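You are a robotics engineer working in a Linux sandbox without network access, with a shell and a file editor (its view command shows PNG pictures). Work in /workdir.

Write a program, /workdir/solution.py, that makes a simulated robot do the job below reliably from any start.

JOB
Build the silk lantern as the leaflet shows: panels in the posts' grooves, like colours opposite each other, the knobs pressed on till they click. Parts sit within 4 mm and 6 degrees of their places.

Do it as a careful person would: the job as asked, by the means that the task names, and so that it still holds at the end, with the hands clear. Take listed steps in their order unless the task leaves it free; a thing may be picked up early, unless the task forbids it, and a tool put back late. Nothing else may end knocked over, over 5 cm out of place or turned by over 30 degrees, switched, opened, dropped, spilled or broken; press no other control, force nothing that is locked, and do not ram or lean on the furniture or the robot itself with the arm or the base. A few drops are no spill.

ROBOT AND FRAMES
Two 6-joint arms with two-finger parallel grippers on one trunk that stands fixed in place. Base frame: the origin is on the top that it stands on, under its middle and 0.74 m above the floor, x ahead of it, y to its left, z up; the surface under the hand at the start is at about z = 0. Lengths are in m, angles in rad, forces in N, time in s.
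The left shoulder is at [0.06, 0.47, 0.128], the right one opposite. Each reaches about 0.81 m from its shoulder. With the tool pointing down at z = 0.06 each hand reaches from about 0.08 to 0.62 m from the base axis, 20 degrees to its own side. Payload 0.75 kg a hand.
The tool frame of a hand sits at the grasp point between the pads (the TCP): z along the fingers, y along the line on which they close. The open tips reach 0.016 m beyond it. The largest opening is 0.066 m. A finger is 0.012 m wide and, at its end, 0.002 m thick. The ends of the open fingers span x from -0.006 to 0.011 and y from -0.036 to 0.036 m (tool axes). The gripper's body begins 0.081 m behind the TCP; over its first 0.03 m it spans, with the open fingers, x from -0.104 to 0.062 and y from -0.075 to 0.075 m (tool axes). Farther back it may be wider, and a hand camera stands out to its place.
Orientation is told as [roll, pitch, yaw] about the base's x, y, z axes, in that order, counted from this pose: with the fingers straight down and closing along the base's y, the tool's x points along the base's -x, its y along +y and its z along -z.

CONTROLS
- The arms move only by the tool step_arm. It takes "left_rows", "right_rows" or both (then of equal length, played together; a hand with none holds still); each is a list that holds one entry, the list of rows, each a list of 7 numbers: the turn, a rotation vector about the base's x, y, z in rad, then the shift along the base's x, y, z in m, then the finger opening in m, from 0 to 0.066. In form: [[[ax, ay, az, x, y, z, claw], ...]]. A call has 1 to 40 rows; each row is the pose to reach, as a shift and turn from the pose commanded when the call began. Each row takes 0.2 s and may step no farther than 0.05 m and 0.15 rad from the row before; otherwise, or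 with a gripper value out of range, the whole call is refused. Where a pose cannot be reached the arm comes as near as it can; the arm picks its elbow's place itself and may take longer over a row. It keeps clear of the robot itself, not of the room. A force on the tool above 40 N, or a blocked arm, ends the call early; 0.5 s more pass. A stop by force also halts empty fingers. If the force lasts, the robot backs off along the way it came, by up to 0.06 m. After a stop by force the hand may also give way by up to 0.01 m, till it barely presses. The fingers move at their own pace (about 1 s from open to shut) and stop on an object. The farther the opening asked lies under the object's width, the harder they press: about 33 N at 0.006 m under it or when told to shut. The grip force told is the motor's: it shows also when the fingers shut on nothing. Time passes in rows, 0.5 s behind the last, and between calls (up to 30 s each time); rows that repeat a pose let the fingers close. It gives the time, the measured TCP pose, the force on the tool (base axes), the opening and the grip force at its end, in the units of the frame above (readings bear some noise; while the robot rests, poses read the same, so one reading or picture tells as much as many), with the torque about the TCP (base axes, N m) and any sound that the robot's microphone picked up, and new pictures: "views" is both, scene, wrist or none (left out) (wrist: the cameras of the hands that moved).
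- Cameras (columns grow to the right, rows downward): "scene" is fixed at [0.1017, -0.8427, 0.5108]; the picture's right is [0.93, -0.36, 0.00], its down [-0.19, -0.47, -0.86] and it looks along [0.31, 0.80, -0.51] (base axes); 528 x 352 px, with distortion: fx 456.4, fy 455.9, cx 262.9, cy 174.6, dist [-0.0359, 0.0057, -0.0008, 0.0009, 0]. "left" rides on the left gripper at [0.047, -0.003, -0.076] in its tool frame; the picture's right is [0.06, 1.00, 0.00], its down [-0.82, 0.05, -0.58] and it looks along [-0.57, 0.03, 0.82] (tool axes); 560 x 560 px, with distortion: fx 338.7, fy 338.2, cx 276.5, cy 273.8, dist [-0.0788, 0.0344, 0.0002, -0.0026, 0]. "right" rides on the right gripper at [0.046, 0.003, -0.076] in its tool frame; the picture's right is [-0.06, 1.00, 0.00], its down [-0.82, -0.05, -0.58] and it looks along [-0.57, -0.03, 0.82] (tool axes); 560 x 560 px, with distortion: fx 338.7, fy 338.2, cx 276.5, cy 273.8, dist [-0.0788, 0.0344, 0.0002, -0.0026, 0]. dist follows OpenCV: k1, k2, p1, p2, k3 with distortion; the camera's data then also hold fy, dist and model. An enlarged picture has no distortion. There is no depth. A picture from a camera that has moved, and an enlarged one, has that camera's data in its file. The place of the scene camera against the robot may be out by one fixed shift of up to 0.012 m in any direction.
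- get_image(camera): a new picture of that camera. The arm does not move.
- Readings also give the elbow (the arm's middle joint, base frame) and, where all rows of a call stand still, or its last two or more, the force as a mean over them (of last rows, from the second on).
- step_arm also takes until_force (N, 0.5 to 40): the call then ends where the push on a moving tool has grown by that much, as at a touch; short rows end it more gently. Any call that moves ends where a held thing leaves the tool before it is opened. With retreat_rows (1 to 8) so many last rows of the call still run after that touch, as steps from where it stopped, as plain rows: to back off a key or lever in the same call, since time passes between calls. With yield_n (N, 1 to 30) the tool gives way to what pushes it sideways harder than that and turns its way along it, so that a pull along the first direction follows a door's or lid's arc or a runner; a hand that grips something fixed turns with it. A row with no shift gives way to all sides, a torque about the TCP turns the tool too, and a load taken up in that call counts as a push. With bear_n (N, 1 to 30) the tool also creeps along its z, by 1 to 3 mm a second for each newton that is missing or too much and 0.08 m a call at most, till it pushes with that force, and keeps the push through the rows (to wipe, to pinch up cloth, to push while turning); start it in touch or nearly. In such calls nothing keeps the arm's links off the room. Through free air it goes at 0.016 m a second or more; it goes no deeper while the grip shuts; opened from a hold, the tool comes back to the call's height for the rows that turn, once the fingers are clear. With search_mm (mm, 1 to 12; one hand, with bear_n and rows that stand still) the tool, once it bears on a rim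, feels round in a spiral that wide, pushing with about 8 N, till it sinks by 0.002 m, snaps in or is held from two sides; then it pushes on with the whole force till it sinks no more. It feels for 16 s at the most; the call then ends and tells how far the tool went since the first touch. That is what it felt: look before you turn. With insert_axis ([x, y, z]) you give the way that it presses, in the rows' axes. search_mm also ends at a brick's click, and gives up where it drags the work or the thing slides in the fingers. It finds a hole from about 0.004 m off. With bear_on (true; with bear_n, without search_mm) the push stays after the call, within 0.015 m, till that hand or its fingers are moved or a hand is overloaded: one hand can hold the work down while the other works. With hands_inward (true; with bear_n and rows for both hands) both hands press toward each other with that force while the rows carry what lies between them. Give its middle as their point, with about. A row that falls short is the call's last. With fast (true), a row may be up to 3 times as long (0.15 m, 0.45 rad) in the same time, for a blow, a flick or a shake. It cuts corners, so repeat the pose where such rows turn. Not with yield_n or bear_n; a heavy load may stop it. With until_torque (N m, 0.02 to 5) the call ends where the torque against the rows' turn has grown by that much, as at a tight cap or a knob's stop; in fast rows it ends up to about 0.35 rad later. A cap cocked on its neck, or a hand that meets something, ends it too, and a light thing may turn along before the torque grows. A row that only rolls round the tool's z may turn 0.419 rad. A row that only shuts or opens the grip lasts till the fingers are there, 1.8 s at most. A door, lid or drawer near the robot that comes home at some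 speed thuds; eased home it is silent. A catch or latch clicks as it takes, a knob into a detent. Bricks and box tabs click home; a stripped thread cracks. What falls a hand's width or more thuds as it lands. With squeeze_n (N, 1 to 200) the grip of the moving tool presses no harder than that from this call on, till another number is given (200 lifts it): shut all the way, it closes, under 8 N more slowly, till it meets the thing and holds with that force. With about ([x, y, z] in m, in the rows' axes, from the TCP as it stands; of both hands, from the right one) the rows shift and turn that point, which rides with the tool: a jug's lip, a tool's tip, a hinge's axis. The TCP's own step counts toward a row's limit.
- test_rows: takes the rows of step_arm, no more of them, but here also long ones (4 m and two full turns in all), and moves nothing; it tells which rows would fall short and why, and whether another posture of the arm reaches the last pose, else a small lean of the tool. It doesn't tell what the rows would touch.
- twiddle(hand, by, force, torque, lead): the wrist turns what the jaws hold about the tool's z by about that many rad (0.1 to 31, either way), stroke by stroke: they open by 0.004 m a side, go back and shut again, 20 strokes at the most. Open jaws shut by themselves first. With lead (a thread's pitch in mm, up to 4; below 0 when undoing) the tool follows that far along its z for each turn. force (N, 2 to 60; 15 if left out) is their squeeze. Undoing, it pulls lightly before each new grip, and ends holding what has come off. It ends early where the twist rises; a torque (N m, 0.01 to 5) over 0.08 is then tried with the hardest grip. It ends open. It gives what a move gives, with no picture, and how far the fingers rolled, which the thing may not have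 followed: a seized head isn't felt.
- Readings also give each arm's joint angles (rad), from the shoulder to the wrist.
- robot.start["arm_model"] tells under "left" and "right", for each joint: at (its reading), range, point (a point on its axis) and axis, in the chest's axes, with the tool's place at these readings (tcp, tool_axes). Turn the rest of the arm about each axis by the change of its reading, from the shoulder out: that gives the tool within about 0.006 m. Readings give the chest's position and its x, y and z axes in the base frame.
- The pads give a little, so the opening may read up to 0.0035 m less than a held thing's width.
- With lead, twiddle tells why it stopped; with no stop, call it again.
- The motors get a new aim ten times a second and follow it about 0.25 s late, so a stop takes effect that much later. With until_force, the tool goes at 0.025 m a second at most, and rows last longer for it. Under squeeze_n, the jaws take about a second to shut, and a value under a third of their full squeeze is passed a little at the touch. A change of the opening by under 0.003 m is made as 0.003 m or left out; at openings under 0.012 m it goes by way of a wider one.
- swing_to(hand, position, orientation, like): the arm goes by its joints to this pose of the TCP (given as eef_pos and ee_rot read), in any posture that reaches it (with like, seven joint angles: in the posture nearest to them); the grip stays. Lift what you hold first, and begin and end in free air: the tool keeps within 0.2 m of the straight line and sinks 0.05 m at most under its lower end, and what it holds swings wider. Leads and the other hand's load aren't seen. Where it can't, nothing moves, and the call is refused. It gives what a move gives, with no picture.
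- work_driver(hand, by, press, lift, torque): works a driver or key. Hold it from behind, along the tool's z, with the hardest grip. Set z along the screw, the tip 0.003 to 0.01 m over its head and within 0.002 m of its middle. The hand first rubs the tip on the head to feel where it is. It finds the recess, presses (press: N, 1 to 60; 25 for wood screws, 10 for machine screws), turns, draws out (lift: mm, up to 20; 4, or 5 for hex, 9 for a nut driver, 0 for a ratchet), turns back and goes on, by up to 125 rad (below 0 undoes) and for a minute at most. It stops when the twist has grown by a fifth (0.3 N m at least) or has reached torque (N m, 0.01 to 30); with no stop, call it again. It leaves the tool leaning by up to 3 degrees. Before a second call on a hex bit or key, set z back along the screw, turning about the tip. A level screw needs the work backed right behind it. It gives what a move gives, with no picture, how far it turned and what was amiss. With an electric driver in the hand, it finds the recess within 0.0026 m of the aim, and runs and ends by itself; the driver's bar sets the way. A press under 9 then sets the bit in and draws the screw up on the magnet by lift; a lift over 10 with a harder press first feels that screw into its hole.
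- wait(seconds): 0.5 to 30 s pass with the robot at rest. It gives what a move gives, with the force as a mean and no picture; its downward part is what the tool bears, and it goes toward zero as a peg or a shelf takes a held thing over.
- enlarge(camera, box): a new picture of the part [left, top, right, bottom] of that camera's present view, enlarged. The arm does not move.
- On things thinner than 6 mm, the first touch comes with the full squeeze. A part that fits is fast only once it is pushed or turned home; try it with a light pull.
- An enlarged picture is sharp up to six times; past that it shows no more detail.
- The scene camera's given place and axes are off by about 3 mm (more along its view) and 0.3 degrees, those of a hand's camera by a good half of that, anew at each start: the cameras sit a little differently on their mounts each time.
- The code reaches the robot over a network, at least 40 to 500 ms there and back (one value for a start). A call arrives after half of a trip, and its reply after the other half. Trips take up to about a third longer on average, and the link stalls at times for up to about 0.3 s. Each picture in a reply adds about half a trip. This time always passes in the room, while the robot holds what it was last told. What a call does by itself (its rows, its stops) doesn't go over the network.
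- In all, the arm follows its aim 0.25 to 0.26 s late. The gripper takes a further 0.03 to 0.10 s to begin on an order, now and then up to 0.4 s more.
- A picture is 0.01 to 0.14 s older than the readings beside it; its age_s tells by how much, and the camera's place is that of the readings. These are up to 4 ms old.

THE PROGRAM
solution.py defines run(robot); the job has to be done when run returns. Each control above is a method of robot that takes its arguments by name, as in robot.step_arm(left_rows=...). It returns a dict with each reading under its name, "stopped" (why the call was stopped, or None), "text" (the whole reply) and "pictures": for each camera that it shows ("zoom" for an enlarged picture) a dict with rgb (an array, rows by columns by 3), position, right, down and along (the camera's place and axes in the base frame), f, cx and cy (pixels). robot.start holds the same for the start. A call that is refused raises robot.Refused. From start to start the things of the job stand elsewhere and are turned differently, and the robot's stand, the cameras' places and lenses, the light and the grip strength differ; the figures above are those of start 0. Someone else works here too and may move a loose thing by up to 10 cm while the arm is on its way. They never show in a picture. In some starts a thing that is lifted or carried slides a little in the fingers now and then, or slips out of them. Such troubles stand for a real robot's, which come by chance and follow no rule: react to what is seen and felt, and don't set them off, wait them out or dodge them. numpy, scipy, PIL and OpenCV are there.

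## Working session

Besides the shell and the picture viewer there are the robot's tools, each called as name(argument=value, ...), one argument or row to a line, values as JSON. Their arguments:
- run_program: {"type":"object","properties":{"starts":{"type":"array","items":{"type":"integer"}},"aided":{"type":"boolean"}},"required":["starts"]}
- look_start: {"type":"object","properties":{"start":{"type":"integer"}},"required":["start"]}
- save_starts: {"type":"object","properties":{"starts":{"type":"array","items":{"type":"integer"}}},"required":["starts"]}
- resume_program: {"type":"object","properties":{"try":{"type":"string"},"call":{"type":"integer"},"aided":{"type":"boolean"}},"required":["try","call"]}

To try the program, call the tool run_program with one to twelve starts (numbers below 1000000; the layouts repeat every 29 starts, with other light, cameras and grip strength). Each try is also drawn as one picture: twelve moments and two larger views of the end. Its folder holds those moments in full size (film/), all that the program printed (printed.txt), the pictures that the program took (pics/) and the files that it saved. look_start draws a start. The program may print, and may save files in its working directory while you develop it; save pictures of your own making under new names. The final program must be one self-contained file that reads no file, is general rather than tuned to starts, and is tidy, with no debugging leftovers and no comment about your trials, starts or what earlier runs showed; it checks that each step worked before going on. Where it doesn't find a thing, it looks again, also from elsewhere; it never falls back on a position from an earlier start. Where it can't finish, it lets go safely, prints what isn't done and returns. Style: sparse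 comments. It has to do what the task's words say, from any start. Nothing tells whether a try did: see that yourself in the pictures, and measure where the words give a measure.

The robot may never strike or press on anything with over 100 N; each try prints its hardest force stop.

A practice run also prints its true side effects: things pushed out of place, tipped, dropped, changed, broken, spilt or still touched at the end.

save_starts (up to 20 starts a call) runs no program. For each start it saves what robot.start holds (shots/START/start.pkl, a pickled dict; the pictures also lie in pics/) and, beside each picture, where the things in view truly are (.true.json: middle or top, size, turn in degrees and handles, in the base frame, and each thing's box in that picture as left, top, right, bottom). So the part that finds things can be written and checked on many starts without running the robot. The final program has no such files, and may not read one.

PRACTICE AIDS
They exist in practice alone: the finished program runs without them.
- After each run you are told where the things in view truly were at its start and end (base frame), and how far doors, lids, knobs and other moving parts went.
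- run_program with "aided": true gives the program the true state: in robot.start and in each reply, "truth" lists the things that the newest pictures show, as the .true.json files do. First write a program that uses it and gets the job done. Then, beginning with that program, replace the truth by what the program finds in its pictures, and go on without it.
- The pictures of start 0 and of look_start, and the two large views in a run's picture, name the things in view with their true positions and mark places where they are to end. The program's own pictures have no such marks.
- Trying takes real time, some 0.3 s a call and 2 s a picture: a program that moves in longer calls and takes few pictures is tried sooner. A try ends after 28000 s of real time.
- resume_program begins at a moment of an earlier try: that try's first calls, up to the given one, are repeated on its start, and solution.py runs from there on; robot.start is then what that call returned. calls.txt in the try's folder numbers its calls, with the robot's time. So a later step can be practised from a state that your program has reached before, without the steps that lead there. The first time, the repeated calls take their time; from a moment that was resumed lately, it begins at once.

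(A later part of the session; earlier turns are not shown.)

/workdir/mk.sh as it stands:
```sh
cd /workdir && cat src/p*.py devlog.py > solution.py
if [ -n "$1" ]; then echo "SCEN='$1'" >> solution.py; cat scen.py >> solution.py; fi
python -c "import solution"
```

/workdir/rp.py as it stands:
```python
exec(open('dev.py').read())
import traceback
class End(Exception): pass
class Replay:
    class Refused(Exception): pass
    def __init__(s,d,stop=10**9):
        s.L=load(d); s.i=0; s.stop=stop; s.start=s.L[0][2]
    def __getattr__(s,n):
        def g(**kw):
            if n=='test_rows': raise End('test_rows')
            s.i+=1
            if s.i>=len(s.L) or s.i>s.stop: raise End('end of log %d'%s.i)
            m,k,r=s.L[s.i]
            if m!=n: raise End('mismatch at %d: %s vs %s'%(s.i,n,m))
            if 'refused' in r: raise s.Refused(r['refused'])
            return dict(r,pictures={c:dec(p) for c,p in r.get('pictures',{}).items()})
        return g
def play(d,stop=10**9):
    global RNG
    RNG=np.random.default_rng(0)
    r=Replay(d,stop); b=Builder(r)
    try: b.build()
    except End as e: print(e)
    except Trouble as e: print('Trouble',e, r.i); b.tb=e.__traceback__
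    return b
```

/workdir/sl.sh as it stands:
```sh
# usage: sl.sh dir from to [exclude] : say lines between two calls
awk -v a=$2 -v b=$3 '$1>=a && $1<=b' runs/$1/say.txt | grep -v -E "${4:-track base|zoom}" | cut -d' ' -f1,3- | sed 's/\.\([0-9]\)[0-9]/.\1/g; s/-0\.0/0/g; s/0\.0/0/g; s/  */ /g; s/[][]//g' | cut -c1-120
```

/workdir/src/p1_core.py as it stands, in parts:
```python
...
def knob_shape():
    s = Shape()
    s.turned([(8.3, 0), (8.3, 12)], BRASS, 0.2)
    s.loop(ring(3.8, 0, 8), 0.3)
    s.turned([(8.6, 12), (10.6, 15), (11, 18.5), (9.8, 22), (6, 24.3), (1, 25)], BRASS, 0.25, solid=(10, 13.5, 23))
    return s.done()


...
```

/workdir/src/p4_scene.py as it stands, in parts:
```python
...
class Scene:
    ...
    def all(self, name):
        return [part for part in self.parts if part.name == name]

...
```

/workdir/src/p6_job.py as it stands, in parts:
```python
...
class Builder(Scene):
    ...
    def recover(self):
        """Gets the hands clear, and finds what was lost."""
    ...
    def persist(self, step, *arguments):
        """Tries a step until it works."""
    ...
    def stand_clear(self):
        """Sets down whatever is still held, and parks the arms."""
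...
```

```bash
cd /workdir; ./sl.sh 055_start149 0 100 "track|zoom|guess|sight|press"; cat > x3.py <<'E'
def exp(b):
    for k in b.all('knob'): k.shape=knob_shape()
    b.recover()
    b.persist(b.install,'knob',3); b.persist(b.install,'knob',4); b.stand_clear()
E
python res.py 054_start147 650 x3.py
```

```text
0 plan knob
4 note found knob 1.7 426.0 -141.5 12.6 179.6
4 note the knob rests another way up
7 plan knob
8 note aside True knob right 0.3 -0.3 0.2 0.4 0.8
16 grip knob 20.3 0.3 0.3 0 0.5
30 note found knob 1.7 295.9 -333.3 9.4 81.7
34 note found knob 1.7 295.6 -333.6 8.7 84.6
35 note aside True knob right 0.3 -0.3 1.0 0 0
42 grip knob 20.3 0.6 0.1 -0.7 1.5
49 note aside False knob right 0.3 -0.4 0.5 0 -0.8
57 grip knob 20.3 0.7 0.2 -0.1 0.4
72 grip knob 20.3 0.6 0.1 -0.1 1.2
82 settled knob 0 0.6 -0.4 -0.3 2.1
84 stage 6.5 6.5 6.7 -0.4 -0.5 -6.7
90 !! step_arm None snap 
94 seated knob 1.7 -0.2 -1.5 0 0.1 0 0.3
95 cpu 81.7 296
```

resume_program(
  try="054_start147",
  call=650,
)

```text
start 147: the program ran to its end; ended at 1560 s after 107 calls; force stops 0; side effects: none; picture: runs/056_start147/film.png
truly, at the start (base frame, m): lantern base middle [0.306, -0.209, 0.015], turned -83.0 degrees; battery candle middle [0.109, -0.249, 0.033], turned -88.0 degrees; grooved post middle [0.44, -0.293, 0.088], turned -92.0 degrees; grooved post middle [0.437, -0.353, 0.088], turned -2.0 degrees; grooved post middle [0.497, -0.355, 0.088], turned -92.0 degrees; grooved post middle [0.5, -0.295, 0.088], turned 178.0 degrees; pink silk panel middle [0.439, 0.059, 0.065], turned -2.0 degrees; teal silk panel middle [0.437, 0.017, 0.065], turned -2.0 degrees; pink silk panel middle [0.434, -0.079, 0.065], turned -2.0 degrees; teal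 silk panel middle [0.436, -0.029, 0.065], turned -2.0 degrees; lantern frame middle [0.173, 0.078, 0.006], turned -85.0 degrees; brass knob middle [0.207, -0.366, 0.013], turned 147.0 degrees; brass knob middle [0.461, -0.18, 0.013], turned -110.0 degrees; brass knob middle [0.298, -0.361, 0.013], turned 36.0 degrees; brass knob middle [0.167, -0.192, 0.013], turned -144.0 degrees; stepped block middle [0.365, 0.55, 0.027], turned -90.0 degrees
truly, at the end (base frame, m): lantern base middle [0.306, -0.208, 0.015], turned -83.0 degrees; battery candle middle [0.306, -0.208, 0.041], turned -109.0 degrees; grooved post middle [0.246, -0.161, 0.088], turned -83.0 degrees; grooved post middle [0.259, -0.268, 0.088], turned 7.0 degrees; grooved post middle [0.353, -0.149, 0.088], turned -173.0 degrees; grooved post middle [0.366, -0.256, 0.088], turned 96.0 degrees; pink silk panel middle [0.3, -0.155, 0.087], turned -174.0 degrees; teal silk panel middle [0.36, -0.203, 0.087], turned -83.0 degrees; pink silk panel middle [0.312, -0.263, 0.087], turned 7.0 degrees; teal silk panel middle [0.253, -0.214, 0.087], turned 96.0 degrees; lantern frame middle [0.306, -0.208, 0.151], turned -84.0 degrees; brass knob middle [0.259, -0.268, 0.17], turned -176.0 degrees; brass knob middle [0.353, -0.149, 0.17], turned 7.0 degrees; brass knob middle [0.246, -0.161, 0.17], turned -180.0 degrees; brass knob middle [0.366, -0.256, 0.17], turned 44.0 degrees; leaf collar middle [0.26, 0.435, 0.011], turned -60.0 degrees
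Setback: the knob is not in its place
```

```bash
cd /workdir; ./mk.sh; cp -r src src_v6
```

```text
(no output)
```

run_program(
  starts=[150,151,152,153,154,155],
)

```text
start 150: the program ran to its end; ended at 1391 s after 708 calls; force stops 0; side effects: none; picture: runs/057_start150/film.png
truly, at the start (base frame, m): lantern base middle [0.377, -0.15, 0.015], turned -85.0 degrees; battery candle middle [0.261, -0.44, 0.033], turned -174.0 degrees; grooved post middle [0.414, -0.449, 0.088], turned -73.0 degrees; grooved post middle [0.432, -0.507, 0.088], turned 17.0 degrees; grooved post middle [0.489, -0.489, 0.088], turned -73.0 degrees; grooved post middle [0.471, -0.431, 0.088], turned -163.0 degrees; pink silk panel middle [0.427, 0.169, 0.065], turned 6.0 degrees; teal silk panel middle [0.432, 0.128, 0.065], turned 6.0 degrees; pink silk panel middle [0.442, 0.032, 0.065], turned 6.0 degrees; teal silk panel middle [0.437, 0.082, 0.065], turned 6.0 degrees; lantern frame middle [0.17, 0.042, 0.006], turned -112.0 degrees; brass knob middle [0.492, -0.09, 0.013], turned 130.0 degrees; brass knob middle [0.491, -0.277, 0.013], turned -89.0 degrees; brass knob middle [0.227, -0.2, 0.013], turned 3.0 degrees; brass knob middle [0.264, -0.304, 0.013], turned 112.0 degrees; panel holder middle [0.434, 0.103, 0.014], turned -84.0 degrees
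truly, at the end (base frame, m): lantern base middle [0.377, -0.15, 0.015], turned -85.0 degrees; grooved post middle [0.328, -0.209, 0.088], turned 5.0 degrees; grooved post middle [0.436, -0.199, 0.088], turned 95.0 degrees; grooved post middle [0.426, -0.091, 0.088], turned -175.0 degrees; grooved post middle [0.318, -0.102, 0.088], turned -85.0 degrees; pink silk panel middle [0.372, -0.097, 0.087], turned -175.0 degrees; pink silk panel middle [0.381, -0.204, 0.087], turned -174.0 degrees; teal silk panel middle [0.323, -0.155, 0.087], turned -84.0 degrees; lantern frame middle [0.377, -0.15, 0.151], turned -175.0 degrees; brass knob middle [0.436, -0.199, 0.17], turned 119.0 degrees; brass knob middle [0.426, -0.091, 0.17], turned -116.0 degrees; brass knob middle [0.318, -0.102, 0.17], turned -125.0 degrees; brass knob middle [0.328, -0.209, 0.17], turned 148.0 degrees; seed head middle [0.25, 0.345, 0.016], turned 90.0 degrees; seed head middle [0.307, 0.318, 0.016], turned 90.0 degrees; post holder middle [0.451, -0.469, 0.014], turned -73.0 degrees

start 151: the program ran to its end; ended at 1265 s after 691 calls; force stops 0; side effects: none; picture: runs/057_start151/film.png
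truly, at the start (base frame, m): lantern base middle [0.273, -0.135, 0.015], turned 92.0 degrees; battery candle middle [0.284, -0.497, 0.033], turned -82.0 degrees; grooved post middle [0.388, -0.396, 0.088], turned -120.0 degrees; grooved post middle [0.358, -0.447, 0.088], turned -30.0 degrees; grooved post middle [0.409, -0.478, 0.088], turned -120.0 degrees; grooved post middle [0.44, -0.426, 0.088], turned 150.0 degrees; pink silk panel middle [0.438, 0.064, 0.065], turned 18.0 degrees; teal silk panel middle [0.451, 0.025, 0.065], turned 18.0 degrees; pink silk panel middle [0.481, -0.066, 0.065], turned 18.0 degrees; teal silk panel middle [0.465, -0.018, 0.065], turned 18.0 degrees; lantern frame middle [0.258, 0.099, 0.006], turned 76.0 degrees; brass knob middle [0.345, -0.248, 0.013], turned -33.0 degrees; brass knob middle [0.297, -0.358, 0.013], turned 83.0 degrees; brass knob middle [0.552, -0.461, 0.013], turned -126.0 degrees; brass knob middle [0.459, -0.338, 0.013], turned 101.0 degrees; poppy stem middle [0.5, 0.357, 0.075], turned -90.0 degrees
truly, at the end (base frame, m): lantern base middle [0.273, -0.134, 0.015], turned 92.0 degrees; grooved post middle [0.218, -0.082, 0.088], turned -88.0 degrees; grooved post middle [0.329, -0.187, 0.088], turned 92.0 degrees; grooved post middle [0.221, -0.19, 0.088], turned 1.0 degrees; grooved post middle [0.326, -0.079, 0.088], turned -178.0 degrees; pink silk panel middle [0.328, -0.133, 0.087], turned -88.0 degrees; teal silk panel middle [0.271, -0.08, 0.087], turned 2.0 degrees; pink silk panel middle [0.219, -0.136, 0.087], turned 92.0 degrees; teal silk panel middle [0.274, -0.188, 0.087], turned 2.0 degrees; lantern frame middle [0.274, -0.134, 0.151], turned -179.0 degrees; brass knob middle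 [0.329, -0.187, 0.17], turned 120.0 degrees; brass knob middle [0.22, -0.191, 0.17], turned 116.0 degrees; brass knob middle [0.327, -0.078, 0.17], turned -62.0 degrees; brass knob middle [0.218, -0.082, 0.17], turned 163.0 degrees; leaf collar middle [0.26, 0.435, 0.011], turned -60.0 degrees; stepped block middle [0.365, 0.55, 0.027], turned -90.0 degrees

start 152: the program ran to its end; ended at 1313 s after 665 calls; force stops 0; side effects: none; picture: runs/057_start152/film.png
truly, at the start (base frame, m): lantern base middle [0.249, -0.291, 0.015], turned 82.0 degrees; battery candle middle [0.391, -0.128, 0.033], turned 103.0 degrees; grooved post middle [0.444, -0.38, 0.088], turned -91.0 degrees; grooved post middle [0.444, -0.44, 0.088], turned -1.0 degrees; grooved post middle [0.504, -0.441, 0.088], turned -91.0 degrees; grooved post middle [0.504, -0.381, 0.088], turned 179.0 degrees; pink silk panel middle [0.482, 0.071, 0.065], turned -5.0 degrees; teal silk panel middle [0.478, 0.03, 0.065], turned -5.0 degrees; pink silk panel middle [0.47, -0.066, 0.065], turned -5.0 degrees; teal silk panel middle [0.474, -0.016, 0.065], turned -5.0 degrees; lantern frame middle [0.155, -0.06, 0.006], turned -122.0 degrees; brass knob middle [0.203, -0.478, 0.013], turned -84.0 degrees; brass knob middle [0.469, -0.243, 0.013], turned -51.0 degrees; brass knob middle [0.448, -0.303, 0.013], turned -1.0 degrees; brass knob middle [0.403, -0.288, 0.013], turned -35.0 degrees; stepped block middle [0.365, 0.55, 0.027], turned -90.0 degrees
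truly, at the end (base frame, m): lantern base middle [0.249, -0.291, 0.015], turned 82.0 degrees; grooved post middle [0.188, -0.336, 0.088], turned -8.0 degrees; grooved post middle [0.295, -0.352, 0.088], turned 82.0 degrees; grooved post middle [0.204, -0.23, 0.088], turned -98.0 degrees; grooved post middle [0.311, -0.245, 0.088], turned 172.0 degrees; pink silk panel middle [0.303, -0.298, 0.087], turned -98.0 degrees; teal silk panel middle [0.257, -0.237, 0.087], turned 172.0 degrees; pink silk panel middle [0.196, -0.282, 0.087], turned 82.0 degrees; teal silk panel middle [0.242, -0.345, 0.087], turned 172.0 degrees; lantern frame middle [0.25, -0.291, 0.151], turned -98.0 degrees; brass knob middle [0.295, -0.352, 0.17], turned -48.0 degrees; brass knob middle [0.188, -0.336, 0.17], turned -28.0 degrees; brass knob middle [0.31, -0.245, 0.17], turned 6.0 degrees; brass knob middle [0.204, -0.23, 0.17], turned 33.0 degrees; leaf collar middle [0.26, 0.435, 0.011], turned -60.0 degrees; leaf collar middle [0.255, 0.55, 0.011], turned -108.0 degrees

start 153: the program ran to its end; ended at 1267 s after 672 calls; force stops 0; side effects: none; picture: runs/057_start153/film.png
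truly, at the start (base frame, m): lantern base middle [0.23, -0.305, 0.015], turned -111.0 degrees; battery candle middle [0.355, -0.447, 0.033], turned 81.0 degrees; grooved post middle [0.436, -0.405, 0.088], turned -74.0 degrees; grooved post middle [0.452, -0.463, 0.088], turned 16.0 degrees; grooved post middle [0.51, -0.447, 0.088], turned -74.0 degrees; grooved post middle [0.494, -0.389, 0.088], turned -164.0 degrees; pink silk panel middle [0.434, 0.019, 0.065], turned -9.0 degrees; teal silk panel middle [0.427, -0.022, 0.065], turned -9.0 degrees; pink silk panel middle [0.412, -0.117, 0.065], turned -9.0 degrees; teal silk panel middle [0.42, -0.067, 0.065], turned -9.0 degrees; lantern frame middle [0.172, -0.032, 0.006], turned 136.0 degrees; brass knob middle [0.289, -0.475, 0.013], turned -85.0 degrees; brass knob middle [0.415, -0.326, 0.013], turned -168.0 degrees; brass knob middle [0.312, -0.55, 0.013], turned -47.0 degrees; brass knob middle [0.502, -0.224, 0.013], turned 85.0 degrees; poppy stem middle [0.5, 0.357, 0.075], turned -90.0 degrees
truly, at the end (base frame, m): lantern base middle [0.23, -0.304, 0.015], turned -111.0 degrees; battery candle middle [0.231, -0.304, 0.041], turned -94.0 degrees; grooved post middle [0.161, -0.335, 0.088], turned -21.0 degrees; grooved post middle [0.261, -0.374, 0.088], turned 68.0 degrees; grooved post middle [0.3, -0.274, 0.088], turned 159.0 degrees; grooved post middle [0.199, -0.234, 0.088], turned -111.0 degrees; pink silk panel middle [0.281, -0.324, 0.087], turned -112.0 degrees; teal silk panel middle [0.211, -0.355, 0.087], turned 159.0 degrees; pink silk panel middle [0.18, -0.284, 0.087], turned 69.0 degrees; teal silk panel middle [0.249, -0.254, 0.087], turned -21.0 degrees; lantern frame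 middle [0.23, -0.305, 0.151], turned 159.0 degrees; brass knob middle [0.3, -0.274, 0.17], turned -62.0 degrees; brass knob middle [0.261, -0.374, 0.17], turned -159.0 degrees; brass knob middle [0.199, -0.234, 0.17], turned 18.0 degrees; brass knob middle [0.161, -0.335, 0.17], turned 95.0 degrees; leaf collar middle [0.26, 0.435, 0.011], turned -60.0 degrees

start 154: the program ran to its end; ended at 1064 s after 641 calls; force stops 0; side effects: none; picture: runs/057_start154/film.png
truly, at the start (base frame, m): lantern base middle [0.327, -0.226, 0.015], turned -101.0 degrees; battery candle middle [0.486, -0.328, 0.033], turned 179.0 degrees; grooved post middle [0.365, -0.381, 0.088], turned -97.0 degrees; grooved post middle [0.358, -0.441, 0.088], turned -7.0 degrees; grooved post middle [0.417, -0.448, 0.088], turned -97.0 degrees; grooved post middle [0.424, -0.388, 0.088], turned 173.0 degrees; pink silk panel middle [0.387, 0.126, 0.065], turned 24.0 degrees; teal silk panel middle [0.404, 0.089, 0.065], turned 24.0 degrees; pink silk panel middle [0.443, 0.001, 0.065], turned 24.0 degrees; teal silk panel middle [0.423, 0.047, 0.065], turned 24.0 degrees; lantern frame middle [0.138, -0.138, 0.006], turned -76.0 degrees; brass knob middle [0.194, -0.336, 0.013], turned 60.0 degrees; brass knob middle [0.358, -0.505, 0.013], turned -171.0 degrees; brass knob middle [0.245, -0.424, 0.013], turned 41.0 degrees; brass knob middle [0.241, -0.372, 0.013], turned 42.0 degrees; panel holder middle [0.414, 0.066, 0.014], turned -66.0 degrees
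truly, at the end (base frame, m): lantern base middle [0.327, -0.226, 0.015], turned -101.0 degrees; grooved post middle [0.265, -0.269, 0.088], turned -10.0 degrees; grooved post middle [0.371, -0.289, 0.088], turned 79.0 degrees; grooved post middle [0.284, -0.163, 0.088], turned -101.0 degrees; grooved post middle [0.391, -0.183, 0.088], turned 169.0 degrees; pink silk panel middle [0.38, -0.236, 0.087], turned -100.0 degrees; teal silk panel middle [0.337, -0.173, 0.087], turned 169.0 degrees; teal silk panel middle [0.318, -0.279, 0.087], turned 169.0 degrees; lantern frame middle [0.328, -0.225, 0.151], turned -101.0 degrees; brass knob middle [0.371, -0.289, 0.17], turned 110.0 degrees; brass knob middle [0.391, -0.183, 0.17], turned -122.0 degrees; brass knob middle [0.265, -0.269, 0.17], turned 77.0 degrees; brass knob middle [0.284, -0.163, 0.17], turned 108.0 degrees; leaf collar middle [0.26, 0.435, 0.011], turned -60.0 degrees; leaf collar middle [0.255, 0.55, 0.011], turned -108.0 degrees; stepped block middle [0.365, 0.55, 0.027], turned -90.0 degrees

start 155: the program ran to its end; ended at 1109 s after 650 calls; force stops 0; side effects: none; picture: runs/057_start155/film.png
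truly, at the start (base frame, m): lantern base middle [0.294, -0.209, 0.015], turned -178.0 degrees; battery candle middle [0.396, -0.491, 0.033], turned -126.0 degrees; grooved post middle [0.342, -0.358, 0.088], turned -78.0 degrees; grooved post middle [0.354, -0.416, 0.088], turned 12.0 degrees; grooved post middle [0.413, -0.404, 0.088], turned -78.0 degrees; grooved post middle [0.4, -0.345, 0.088], turned -168.0 degrees; pink silk panel middle [0.391, 0.126, 0.065], turned -8.0 degrees; teal silk panel middle [0.386, 0.085, 0.065], turned -8.0 degrees; pink silk panel middle [0.372, -0.01, 0.065], turned -8.0 degrees; teal silk panel middle [0.379, 0.04, 0.065], turned -8.0 degrees; lantern frame middle [0.193, 0.011, 0.006], turned -131.0 degrees; brass knob middle [0.419, -0.133, 0.013], turned -137.0 degrees; brass knob middle [0.499, -0.204, 0.013], turned 158.0 degrees; brass knob middle [0.224, -0.511, 0.013], turned -10.0 degrees; panel holder middle [0.382, 0.06, 0.014], turned -98.0 degrees; post holder middle [0.377, -0.381, 0.014], turned -78.0 degrees
truly, at the end (base frame, m): lantern base middle [0.294, -0.209, 0.015], turned -178.0 degrees; grooved post middle [0.239, -0.157, 0.088], turned -88.0 degrees; grooved post middle [0.242, -0.265, 0.088], turned 1.0 degrees; grooved post middle [0.35, -0.261, 0.088], turned 92.0 degrees; grooved post middle [0.347, -0.153, 0.088], turned -178.0 degrees; pink silk panel middle [0.349, -0.207, 0.087], turned -88.0 degrees; teal silk panel middle [0.293, -0.155, 0.087], turned -178.0 degrees; pink silk panel middle [0.241, -0.21, 0.087], turned 92.0 degrees; teal silk panel middle [0.296, -0.263, 0.087], turned -178.0 degrees; lantern frame middle [0.295, -0.209, 0.151], turned -178.0 degrees; brass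 knob middle [0.239, -0.157, 0.17], turned -91.0 degrees; brass knob middle [0.347, -0.153, 0.17], turned 160.0 degrees; brass knob middle [0.242, -0.265, 0.17], turned 50.0 degrees; brass knob middle [0.35, -0.261, 0.17], turned 0.0 degrees; post holder middle [0.377, -0.381, 0.014], turned -78.0 degrees; seed head middle [0.25, 0.345, 0.016], turned 90.0 degrees
```

```bash
cd /workdir; python sm.py 057; sed -n 1,174p src/p1_core.py; sed -n 1,149p src/p2_vision.py
```

```text
057_start150 <39 aside False knob right [0.16 -0.07] [0.10 0.10 -0.> ca. po.. po. po. po.. paH. paH. paH. paH. fr. kn. kn. kn. kn. 708/t1391
057_start151 ca. po.. po. po. po. pa. pa. paHH. paH.. fr. kn. kn. kn. kn. 691/t1265
057_start152 ca. po. po. po. po.. pa. paH. paH. paH. fr. kn. kn. kn. kn. 665/t1313
057_start153 ca. po. po. po. po. pa. pa.. paH. paH. fr. kn. kn. kn. kn. 672/t1267
057_start154 ca. po. po.. po. po. pa. paH. paH. paH. fr. kn. kn. kn. kn. 641/t1064
057_start155 ca. po. po.. po. po. pa. paH. paH. paH. fr. kn. kn. kn. kn. 650/t1109
"""Builds the silk lantern: candle, posts, panels, frame, knobs.

Every part is tracked by fitting its model to the edges in the hand cameras' pictures. The same
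filter learns how far the arms are from their readings. Each part is steered home by sight.
"""
import contextlib
import itertools

import cv2
import numpy as np
from scipy.ndimage import median_filter
from scipy.spatial import ConvexHull
from scipy.spatial.transform import Rotation

MM = 0.001
DEG = np.pi / 180
X, Y, Z = np.eye(3)
TOOL_DOWN = np.diag([-1.0, 1.0, -1.0])
RNG = np.random.default_rng(0)


class Trouble(Exception):
    """A step did not work."""


class Defeat(Trouble):
    """Trying again would not help."""


class Astray(Trouble):
    """A thing is not where it was thought to be."""

    def __init__(self, thing, how='is not in its place'):
        super().__init__('the %s %s' % (thing.name, how))
        self.thing = thing


# ---------------------------------------------------------------- poses

def rot_x(a):
    c, s = np.cos(a), np.sin(a)
    return np.array([[1.0, 0, 0], [0, c, -s], [0, s, c]])


def rot_y(a):
    c, s = np.cos(a), np.sin(a)
    return np.array([[c, 0, s], [0, 1.0, 0], [-s, 0, c]])


def rot_z(a):
    c, s = np.cos(a), np.sin(a)
    return np.array([[c, -s, 0], [s, c, 0], [0, 0, 1.0]])


def rot_of(vector):
    return cv2.Rodrigues(np.array(vector, float))[0]


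def turn_of(R):
    return Rotation.from_matrix(R[:3, :3]).as_rotvec()


def pose(p=(0, 0, 0), R=None):
    T = np.eye(4)
    T[:3, 3] = p
    if R is not None:
        T[:3, :3] = R
    return T


def inv(T):
    return pose(-T[:3, 3] @ T[:3, :3], T[:3, :3].T)


def apply(T, points):
    return np.asarray(points, float) @ T[:3, :3].T + T[:3, 3]


def shifted(T, by):
    return pose(T[:3, 3] + by, T[:3, :3])


def skew(v):
    return np.array([[0, -v[2], v[1]], [v[2], 0, -v[0]], [-v[1], v[0], 0]])


def adjoint(T):
    A = np.zeros((6, 6))
    A[:3, :3] = A[3:, 3:] = T[:3, :3]
    A[3:, :3] = skew(T[:3, 3]) @ T[:3, :3]
    return A


def norm(v):
    return np.linalg.norm(v, axis=-1)


def unit(v):
    v = np.asarray(v, float)
    return v / (norm(v)[..., None] + 1e-12)


def yaw_of(T):
    return np.arctan2(T[1, 0], T[0, 0])


def tilt_of(T):
    return np.arccos(np.clip(T[2, 2], -1, 1))


def blend(A, B, t):
    return pose(A[:3, 3] + t * (B[:3, 3] - A[:3, 3]), rot_of(t * turn_of(B[:3, :3] @ A[:3, :3].T)) @ A[:3, :3])


def spread(turn_deg, shift_mm):
    return np.r_[np.broadcast_to(turn_deg, 3) * DEG, np.broadcast_to(shift_mm, 3) * MM]


# ---------------------------------------------------------------- kinematics

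class Chain:
    """A six-joint arm with a spherical wrist; all links point up at zero."""

    def __init__(self, start, side):
        model = start['arm_model'][side]
        points = np.array(model['point'])
        self.shoulder = points[1] + np.round(start['chest position'], 3)
        self.upper, self.fore = norm(points[3] - points[1]), norm(points[5] - points[3])
        self.hand = round(norm(model['tcp'] - points[5]), 3)
        outward = np.cross(model['axis'][1], Z) @ (points[3] - points[1])
        self.bend = np.arctan2(outward, points[3, 2] - points[1, 2]) - model['at'][1]
        self.low, self.high = np.array(model['range'])[[0, 1, 3, 4, 5, 6]].T.copy()
        self.low[2] = self.bend + 0.26
        self.low[4] = 0.22

    def links(self, q):
        """The tool's pose, the joints' axes and a point on each."""
        A = rot_z(q[0])
        B = A @ rot_y(q[1] + q[2])
        C = B @ rot_z(q[3])
        R = C @ rot_y(q[4]) @ rot_z(q[5])
        lean = q[1] + self.bend
        elbow = self.shoulder + self.upper * (A[:, 0] * np.sin(lean) + Z * np.cos(lean))
        wrist = elbow + self.fore * B[:, 2]
        axes = np.array([Z, A[:, 1], A[:, 1], B[:, 2], C[:, 1], R[:, 2]])
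        points = np.array([self.shoulder, self.shoulder, elbow, wrist, wrist, wrist])
        return pose(wrist + self.hand * R[:, 2], R), axes, points

    def forward(self, q):
        return self.links(q)[0]

    def solve(self, T, margin=None):
        """Joint angles for a tool pose; with a margin, None unless they are that far inside their ranges."""
        w = T[:3, 3] - self.hand * T[:3, 2] - self.shoulder
        c = (w @ w - self.upper ** 2 - self.fore ** 2) / (2 * self.upper * self.fore)
        b = np.arccos(np.clip(c, -1, 1))
        lean = np.arctan2(np.hypot(w[0], w[1]), w[2]) - np.arctan2(self.fore * np.sin(b), self.upper + self.fore * np.cos(b))
        waist = np.arctan2(w[1], w[0])
        M = (rot_z(waist) @ rot_y(lean + b)).T @ T[:3, :3]
        q = np.array([waist, lean - self.bend, b + self.bend, np.arctan2(M[1, 2], M[0, 2]),
                      np.arccos(np.clip(M[2, 2], -1, 1)), np.arctan2(M[2, 1], -M[2, 0])])
        return q if margin is None or self.room(q) >= margin else None

    def room(self, q):
        return min((q - self.low).min(), (self.high - q).min())


# ---------------------------------------------------------------- shapes

TABLE, WOOD, BRASS, WAX, FLAME, PINK, TEAL, BLACK, PINE, SILK, PAPER = range(11)
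SIDES = 12
PITCH = 54 * MM
CORNERS = [np.array([sx * PITCH, sy * PITCH, 0]) for sx, sy in ((-1, -1), (1, -1), (1, 1), (-1, 1))]
BASE_TOP = 30 * MM


# ---------------------------------------------------------------- the estimate

class Node:
    """A frame whose pose in its parent is being estimated."""

    def __init__(self, world, name, parent, T, sigma=(), shape=None):
        self.world, self.name, self.parent, self.T, self.shape = world, name, parent, T, shape
        self.part = world.grow(sigma)
        world.nodes.append(self)

    def local(self):
        return self.T

    def pose(self):
        return self.local() if self.parent is None else self.parent.pose() @ self.local()

    def own_twists(self):
        return adjoint(self.pose())

    def twists(self, size):
        J = np.zeros((6, size)) if self.parent is None else self.parent.twists(size)
        if self.part.stop > self.part.start:
            J[:, self.part] = self.own_twists()
        return J

    def nudge(self, d):
        self.T = self.T @ pose(d[3:], rot_of(d[:3]))

    def level(self, up=Z):
        """A frame at the middle of the shape with its z along up, as a pose in this node."""
        return pose(self.shape.middle, self.pose()[:3, :3].T @ rot_of(unit(np.cross(Z, up)) * np.arccos(up[2])))

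    def within(self, other):
        return self is other or (self.parent is not None and self.parent.within(other))


class ToolNode(Node):
    """The true tool: joint offsets, sag under gravity and loose play on top of the readings."""

    OFFSET = np.array([1.2, 1.0, 1.0, 2.6, 2.0, 2.4]) * DEG
    SAG = np.array([0.8, 0.8, 0.8, 1.0]) * DEG
    PLAY = np.array([0.06, 0.05, 0.06, 0.12, 0.12, 0.12]) * DEG

    def __init__(self, world, name, parent, chain, q):
        super().__init__(world, name, parent, np.zeros(16), np.r_[self.OFFSET, self.SAG, self.PLAY])
        self.chain, self.q = chain, q

    def loads(self, q):
        """The weight that joints 1 to 4 bear, about 1 at most."""
        T, axes, points = self.chain.links(q)
        masses = np.array([(points[1] + points[2]) / 2, (points[2] + points[3]) / 2, points[3] + 0.09 * T[:3, 2]])
        arms = masses[None] - points[1:5, None]
        moments = axes[1:5, None, 1] * arms[..., 0] - axes[1:5, None, 0] * arms[..., 1]
        return (moments * [[0.8, 1.0, 1.2], [0, 2.2, 2.6], [0, 0, 11], [0, 0, 11]]).sum(1)

    def terms(self, q):
        return np.c_[np.eye(6), np.eye(6)[:, 1:5] * self.loads(q), np.eye(6)]

    def true_joints(self, q):
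        return q + self.terms(q) @ self.T

    def local(self):
        return self.chain.forward(self.true_joints(self.q))

    def own_twists(self):
        _, axes, points = self.chain.links(self.true_joints(self.q))
        return adjoint(self.parent.pose()) @ np.r_[axes.T, np.cross(points, axes).T] @ self.terms(self.q)

    def nudge(self, d):
        self.T = self.T + d

    def pose_at(self, q):
        return self.parent.pose() @ self.chain.forward(self.true_joints(q))

    def joints_for(self, T, margin=None):
        """The readings at which the tool truly has this pose."""
        true = self.chain.solve(inv(self.parent.pose()) @ T)
        q = true - self.terms(true) @ self.T
        q = true - self.terms(q) @ self.T
        fits = margin is None or (self.chain.room(q) >= margin and true[2] > self.chain.bend + 0.1)
        return q if fits else None


class World:
    def __init__(self):
        self.nodes, self.P, self.keep_out = [], np.zeros((0, 0)), {}

    def grow(self, sigma):
        n = len(self.P)
        self.P = np.pad(self.P, (0, len(sigma)))
        self.P[n:, n:] = np.diag(np.square(sigma))
        return slice(n, len(self.P))

    def place(self, node, parent, T, sigma):
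        """Starts afresh with a node at the pose T in this parent."""
        node.parent, node.T = parent, T
        self.P[node.part] = self.P[:, node.part] = 0
        self.P[node.part, node.part] = np.diag(np.square(sigma))

    def doubt(self, node, sigma, about=None):
        """Widens a node's uncertainty; about is the frame of sigma, as a pose in the node."""
        A = np.eye(6) if about is None else adjoint(about)
        self.P[node.part, node.part] += A @ np.diag(np.square(sigma)) @ A.T

    def joints_moved(self, tool, q):
        keep = np.exp(-(np.abs(q - tool.q) / 0.08 + norm(q - tool.q) / 0.3) ** 2)
        play = slice(tool.part.stop - 6, tool.part.stop)
        self.P[play] *= keep[:, None]
        self.P[:, play] *= keep
        self.P[play, play] += np.diag((1 - keep ** 2) * tool.PLAY ** 2)
        tool.T = np.r_[tool.T[:-6], tool.T[-6:] * keep]
        tool.q = q

    def nudge(self, d):
        for node in self.nodes:
            if d[node.part].any():
                node.nudge(d[node.part])

    def update(self, H, miss, sigma):
        gain = np.linalg.solve(H @ self.P @ H.T + np.diag(np.square(sigma)), H @ self.P).T
        self.nudge(gain @ miss)
        self.P = self.P - gain @ H @ self.P

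    def snapshot(self):
        return self.P.copy(), [(node, node.parent, node.T, node.shape) for node in self.nodes]

    def restore(self, saved):
        self.P[:len(saved[0]), :len(saved[0])] = saved[0]
        for node, node.parent, node.T, node.shape in saved[1]:
            pass

    def relative(self, node, to):
        """How the state moves a node as seen from another, in that one's axes."""
        return adjoint(inv(to.pose())) @ (node.twists(len(self.P)) - to.twists(len(self.P)))

    def bodies(self):
        return [node for node in self.nodes if node.shape is not None]

    def things(self, but=()):
        """The (shape, pose) of what is not the robot."""
        return [(body.shape, body.pose()) for body in self.bodies() if body.shape.stuff[0] != BLACK and body not in but]

    def obstacles(self, but=()):
        return self.things(but) + list(self.keep_out.values())


# ---------------------------------------------------------------- pictures
```

```bash
cd /workdir; sed -n 282,480p src/p5_grasps.py; grep -n "# dev\|say(" src/*.py | cut -c1-60 | wc -l
```

```text
    """The level frame on the table under the middle of a panel that lies at T."""
    return pose(apply(T, Z * PANEL_H / 2) * (1, 1, 0), rot_z(yaw_of(T)))


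def sides(level):
    """For a flat panel: each frame under its middle with x across an edge, and half its length along that x."""
    return [(level @ pose(R=rot_z(k * np.pi / 2)), (PANEL_W, PANEL_H)[k % 2] / 2) for k in range(4)]


def works(arm, tools, opening, part):
    """The cost of a row of tool poses at the table; infinite if the hand would meet anything but the part."""
    strain = 0
    for T in tools:
        strain = max(strain, arm.strain(T))
        if strain > 3:
            return np.inf
    qs = np.array([arm.tool.joints_for(T) for T in tools])
    room = arm.clearance(qs, [part], opening, floor=-0.02).min() if np.abs(np.diff(qs, axis=0)).max() < 1.3 else -1
    return strain + 2 * np.exp(-room / (4 * MM)) if room > -MM else np.inf


class Scoop:
    """Takes up a flat panel whose far edge has a backstop: a stand, or else a pad of the other hand.

    A pad lifts the near edge by friction, rolls until one of its corners is underneath, and slides in.
    """

    OPEN = 0.032

    def __init__(self, arm, frame, half, side, way=0, rise=30, lean=0):
        self.arm, self.frame, self.half, self.side, self.way, self.rise, self.lean = arm, frame, half, side, way, rise, lean
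        self.helper, self.stop, self.wall, self.gap = None, None, None, 0

    def tilted(self, rise):
        return self.frame @ pose(X * (self.half + self.gap), rot_y(rise * DEG)) @ pose(-X * self.half)

    def tool(self, rise=0, lean=18, roll=0, yaw=-6, overlap=0, push=0):
        """The panel's rise, the hand's lean against it, its roll and yaw are in degrees, the rest in mm."""
        square_on = rot_z(self.side * np.pi / 2) @ TOOL_DOWN
        R = rot_z(self.way * yaw * DEG) @ rot_y(-min(lean + self.lean, 80) * DEG) @ rot_x(self.way * roll * DEG) @ square_on
        corner = np.array([2.5 - 5 * self.side * self.way, self.side * self.OPEN / 2 / MM, 16 - overlap]) * MM
        return self.tilted(rise) @ pose((push * MM - self.half, 0, 0.6 * MM) - R @ corner, R)

    def start(self):
        return shifted(self.tool(), -self.frame[:3, 0] * (self.gap + 7 * MM))

    def tools(self, count=1, share=1):
        """The tool's poses from the first press on, count to a step. A stand slides away, while a hand springs back."""
        steps = [(0, 18, 0, -6, 0), (18, 24, 0, -6, 0), (18, 24, 30, -19, 0), (18, 24, 30, 0, 0),
                 (10 + self.rise / 2, 52, 20, 0, 0), (self.rise, 80, 0, 0, 13)]
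        steps = np.c_[steps, share * np.array((7, 10, 12, 14, 15, 10) if self.wall else (19, 19, 19, 19, 16, 0))]
        return [self.tool(*step) for step in [steps[0], *np.concatenate(np.linspace(steps[:-1], steps[1:], count + 1, axis=1)[:, 1:])]]


def wall_gap(frame, half, walls):
    """The wall that lies squarely ahead of a flat panel and how far off, or None and the gap to leave for a hand."""
    ahead = np.arange(-4, 16) * MM
    points = np.array([apply(frame, np.outer(half + ahead, X) + (0, y, 3 * MM)) for y in (-0.02, 0.02)])
    for wall in walls:
        inside = wall.shape.distance(apply(inv(wall.pose()), points)) < 0
        if inside[:, -1].all() and np.ptp(inside.argmax(1)) <= 5:
            return wall, ahead[inside.argmax(1)].mean()
    return None, 3 * MM


def scoops(arms, part, level, walls):
    """Each (cost, way) to scoop up a panel that lies flat at this level pose."""
    for (frame, half), (arm, other) in itertools.product(sides(level), (arms, arms[::-1])):
        (wall, gap), stops = wall_gap(frame, half, walls), [(0, None)]
        if not wall:
            stops = [Scoop(other, frame @ pose(X * gap, rot_z(np.pi)), half, side).tool(lean=52, yaw=0) for side in (-1, 1)]
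            stops = [(works(other, [T @ pose(-Z * 0.03), shifted(T, Z * 0.03), T], Scoop.OPEN, part) / 2, shifted(T, Z * MM)) for T in stops]
        cost, stop = min(stops, key=lambda pair: pair[0])
        for lean, side, way, rise in itertools.product((0, 10), (-1, 1), (-1, 1), (35, 60) if wall else (30,)) if cost < np.inf else ():
            scoop = Scoop(arm, frame, half, side, way, rise, lean)
            scoop.helper, scoop.stop, scoop.wall, scoop.gap = None if wall else other, stop, wall, gap
            tools = [shifted(scoop.start(), Z * 0.04), scoop.start(), *scoop.tools()]
            with other.imagine(other.q if stop is None else other.tool.joints_for(stop), Scoop.OPEN):
                total = cost + works(arm, tools + [shifted(tools[-1], Z * 0.06)], Scoop.OPEN, part)
            if total < np.inf:
                yield total, scoop


class Push:
    """A stroke of the fingertips that takes a thing through the given frames. Its near side lies half behind them."""

    def __init__(self, frames, half):
        self.frames, self.half = frames, half
        self.arm = self.hand = self.opening = None

    def between(self, count):
        return [blend(A, B, t) for A, B in zip(self.frames, self.frames[1:]) for t in np.linspace(0, 1, count)]

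    def start(self):
        return self.frames[0] @ pose(-X * 8 * MM) @ self.hand

    def hands(self, opening):
        """Each (cost, the tool's pose in a frame)."""
        turns = itertools.product((0, 180), (13, -8, -25), [0]) if opening else itertools.product(range(0, 360, 60), (20, -15), (0, -25, 25))
        for yaw, lean, sideways in turns:
            R = rot_x(sideways * DEG) @ rot_y(-lean * DEG) @ rot_z(yaw * DEG) @ TOOL_DOWN
            tips = np.array([(x, y, 16) for x in (-2.5, 7.5) for y in (-2, 2)]) * MM @ R.T
            overhang = 4 * MM * np.tan(max(0, 13 - lean) * DEG)
            yield abs(lean - 5) / 40, pose((-self.half - overhang - tips[:, 0].max(), -tips[:, 1].mean(), -tips[:, 2].min()), R)

    def assign(self, arms, part, openings):
        """Chooses the hand, and the first of the openings that will do. False if there is none."""
        for self.opening in openings:
            options = []
            for arm, (cost, self.hand) in itertools.product(arms, self.hands(self.opening)):
                tools = [shifted(self.start(), Z * 0.04), self.start(), *(F @ self.hand for F in self.between(4))]
                options.append((cost + works(arm, tools, self.opening, part), arm, self.hand))
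            cost, self.arm, self.hand = min(options, key=lambda option: option[0])
            if cost < np.inf:
                return True
        return False


def passes(half, frames, things):
    """Whether a flat panel gets through these frames without meeting any of the things."""
    x, y = half / MM, (PANEL_W + PANEL_H) / 2 / MM - half / MM
    room = gaps(plain_shape((-x, -y, 0), (x, y, 5), WOOD), np.array(Push(frames, half).between(7)), things)
    return room.min() > min(room[0] - MM, 2 * MM)


def strokes(frame, half, walls):
    """The (cost, frames, wall) of pushes along a frame's x: straight, in arcs, or until the panel lies flush with a wall.

    A wall that it grazes turns it aside.
    """
    for far in (0.025, 0.05, 0.08, 0.12, 0.17):
        for slant in (0, -0.15, 0.15, -0.3, 0.3, -0.5, 0.5):
            frames = [frame, frame @ pose((far, far * slant, 0))]
            if far * abs(slant) < 0.025 and passes(half, frames, [(wall.shape, wall.pose()) for wall in walls]):
                yield 0.08 + far + 0.2 * abs(slant), frames, None
                break
    for angle in np.array([-45, -22, 22, 45]) * DEG:
        pivot = Y * np.sign(angle) * 0.085
        yield 0.1 + 0.085 * abs(angle), [frame @ pose(pivot, rot_z(angle * share)) @ pose(-pivot) for share in (0, 0.5, 1)], None
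    for wall, side in itertools.product(walls, range(4)):
        depth, width = np.roll(wall.shape.cloud[:, :2].max(0), side)
        W = wall.pose() @ pose(R=rot_z(side * np.pi / 2)) @ pose(-X * depth)
        skew = yaw_of(inv(W) @ frame)
        corner = np.array([half, -np.sign(skew) * ((PANEL_W + PANEL_H) / 2 - half), 0])
        x, y, _ = apply(inv(W) @ frame, corner)
        far, y = -x / np.cos(skew), y - x * np.tan(skew)
        if abs(skew) < 50 * DEG and -4 * MM < far < 0.2 and abs(y - corner[1]) < width - 0.025 and (abs(y) < width - 6 * MM or abs(skew) < 0.1):
            yield 0.12 + far, [frame] + [W @ pose(Y * y, rot_z(skew * share)) @ pose(-corner) for share in (1, 0.5, 0)], wall


def off_middle(T):
    """The distance from the stretch where both hands work well."""
    return norm(T[:2, 3] - (np.clip(T[0, 3], 0.2, 0.34), 0.02))


def on_table(T):
    return 0.08 < T[0, 3] < 0.52 and -0.5 < T[1, 3] < 0.19


def next_push(arms, part, level, walls, light=()):
    """The first of up to four pushes that bring a flat panel to where it can be scooped up, or None."""
    queue, seen, best = [], set(), (np.inf, None)

    def branch(level, cost, path):
        for k, (frame, half) in enumerate(sides(level)):
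            if len(path) < 4 and not (path and path[-1].opening and len(path[-1].frames) == 2 and half == path[-1].half):
                queue.extend((cost + more, k, wall, path + [Push(frames, half)]) for more, frames, wall in strokes(frame, half, walls)
                             if on_table(frames[-1]))
        queue.sort(key=lambda item: -item[0] - (0 if item[2] else 1.1 * off_middle(item[3][-1].frames[-1])))

    branch(level, 0, [])
    while queue and len(seen) < 100 and best[0] > 2 + 0.04 * len(seen):
        cost, k, wall, path = queue.pop()
        push = path[-1]
        end = push.frames[-1] @ pose(R=rot_z(-k * np.pi / 2))
        key = (*np.rint(end[:2, 3] / 0.025), round(yaw_of(end) / 0.3), wall)
        openings = (SPREAD, 0.0) if cost < 0.3 and len(push.frames) == 2 and norm((end - push.frames[0])[:2, 3]) < 0.06 else (SPREAD,)
        if key not in seen and passes(push.half, push.frames, part.world.obstacles(but=[part, wall, *light])) and push.assign(arms, part, openings):
            best = min([best] + [(effort, path[0]) for effort, _ in scoops(arms, part, end, walls)], key=lambda pair: pair[0])
            seen.add(key)
            branch(end, cost, path)
    return best[1]


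def shove(arms, part):
    """A push toward the open for a thing that leans or lies where it cannot be taken, or None. A candle must not roll."""
    T, others, options = part.pose(), part.world.obstacles(but=[part]), []
    way = T[:3, 0 if part.name in ('panel', 'frame') else 2]
    for far, k in itertools.product((0.025, 0.05, 0.08), range(0, 4, 2 if part.name == 'candle' else 1)):
        frame = pose(apply(T, part.shape.middle) * (1, 1, 0), rot_z(np.arctan2(way[1], way[0]) + k * np.pi / 2))
        room = gaps(part.shape, np.array([shifted(T, frame[:3, 0] * far * t) for t in (0, 0.3, 0.6, 1)]), others)
        push = Push([frame, frame @ pose(X * far)], -apply(inv(frame) @ T, part.shape.cloud)[:, 0].min())
        if room.min() > min(room[0], 0) - 3 * MM and on_table(push.frames[1]):
            options.append((far + 0.03 * RNG.random() - 4 * room[-1], push))
    openings = (SPREAD, 0.0) if part.shape.radius > 0.06 else (0.0,)
    return next((push for _, push in sorted(options, key=lambda option: option[0]) if push.assign(arms, part, openings)), None)
27
```

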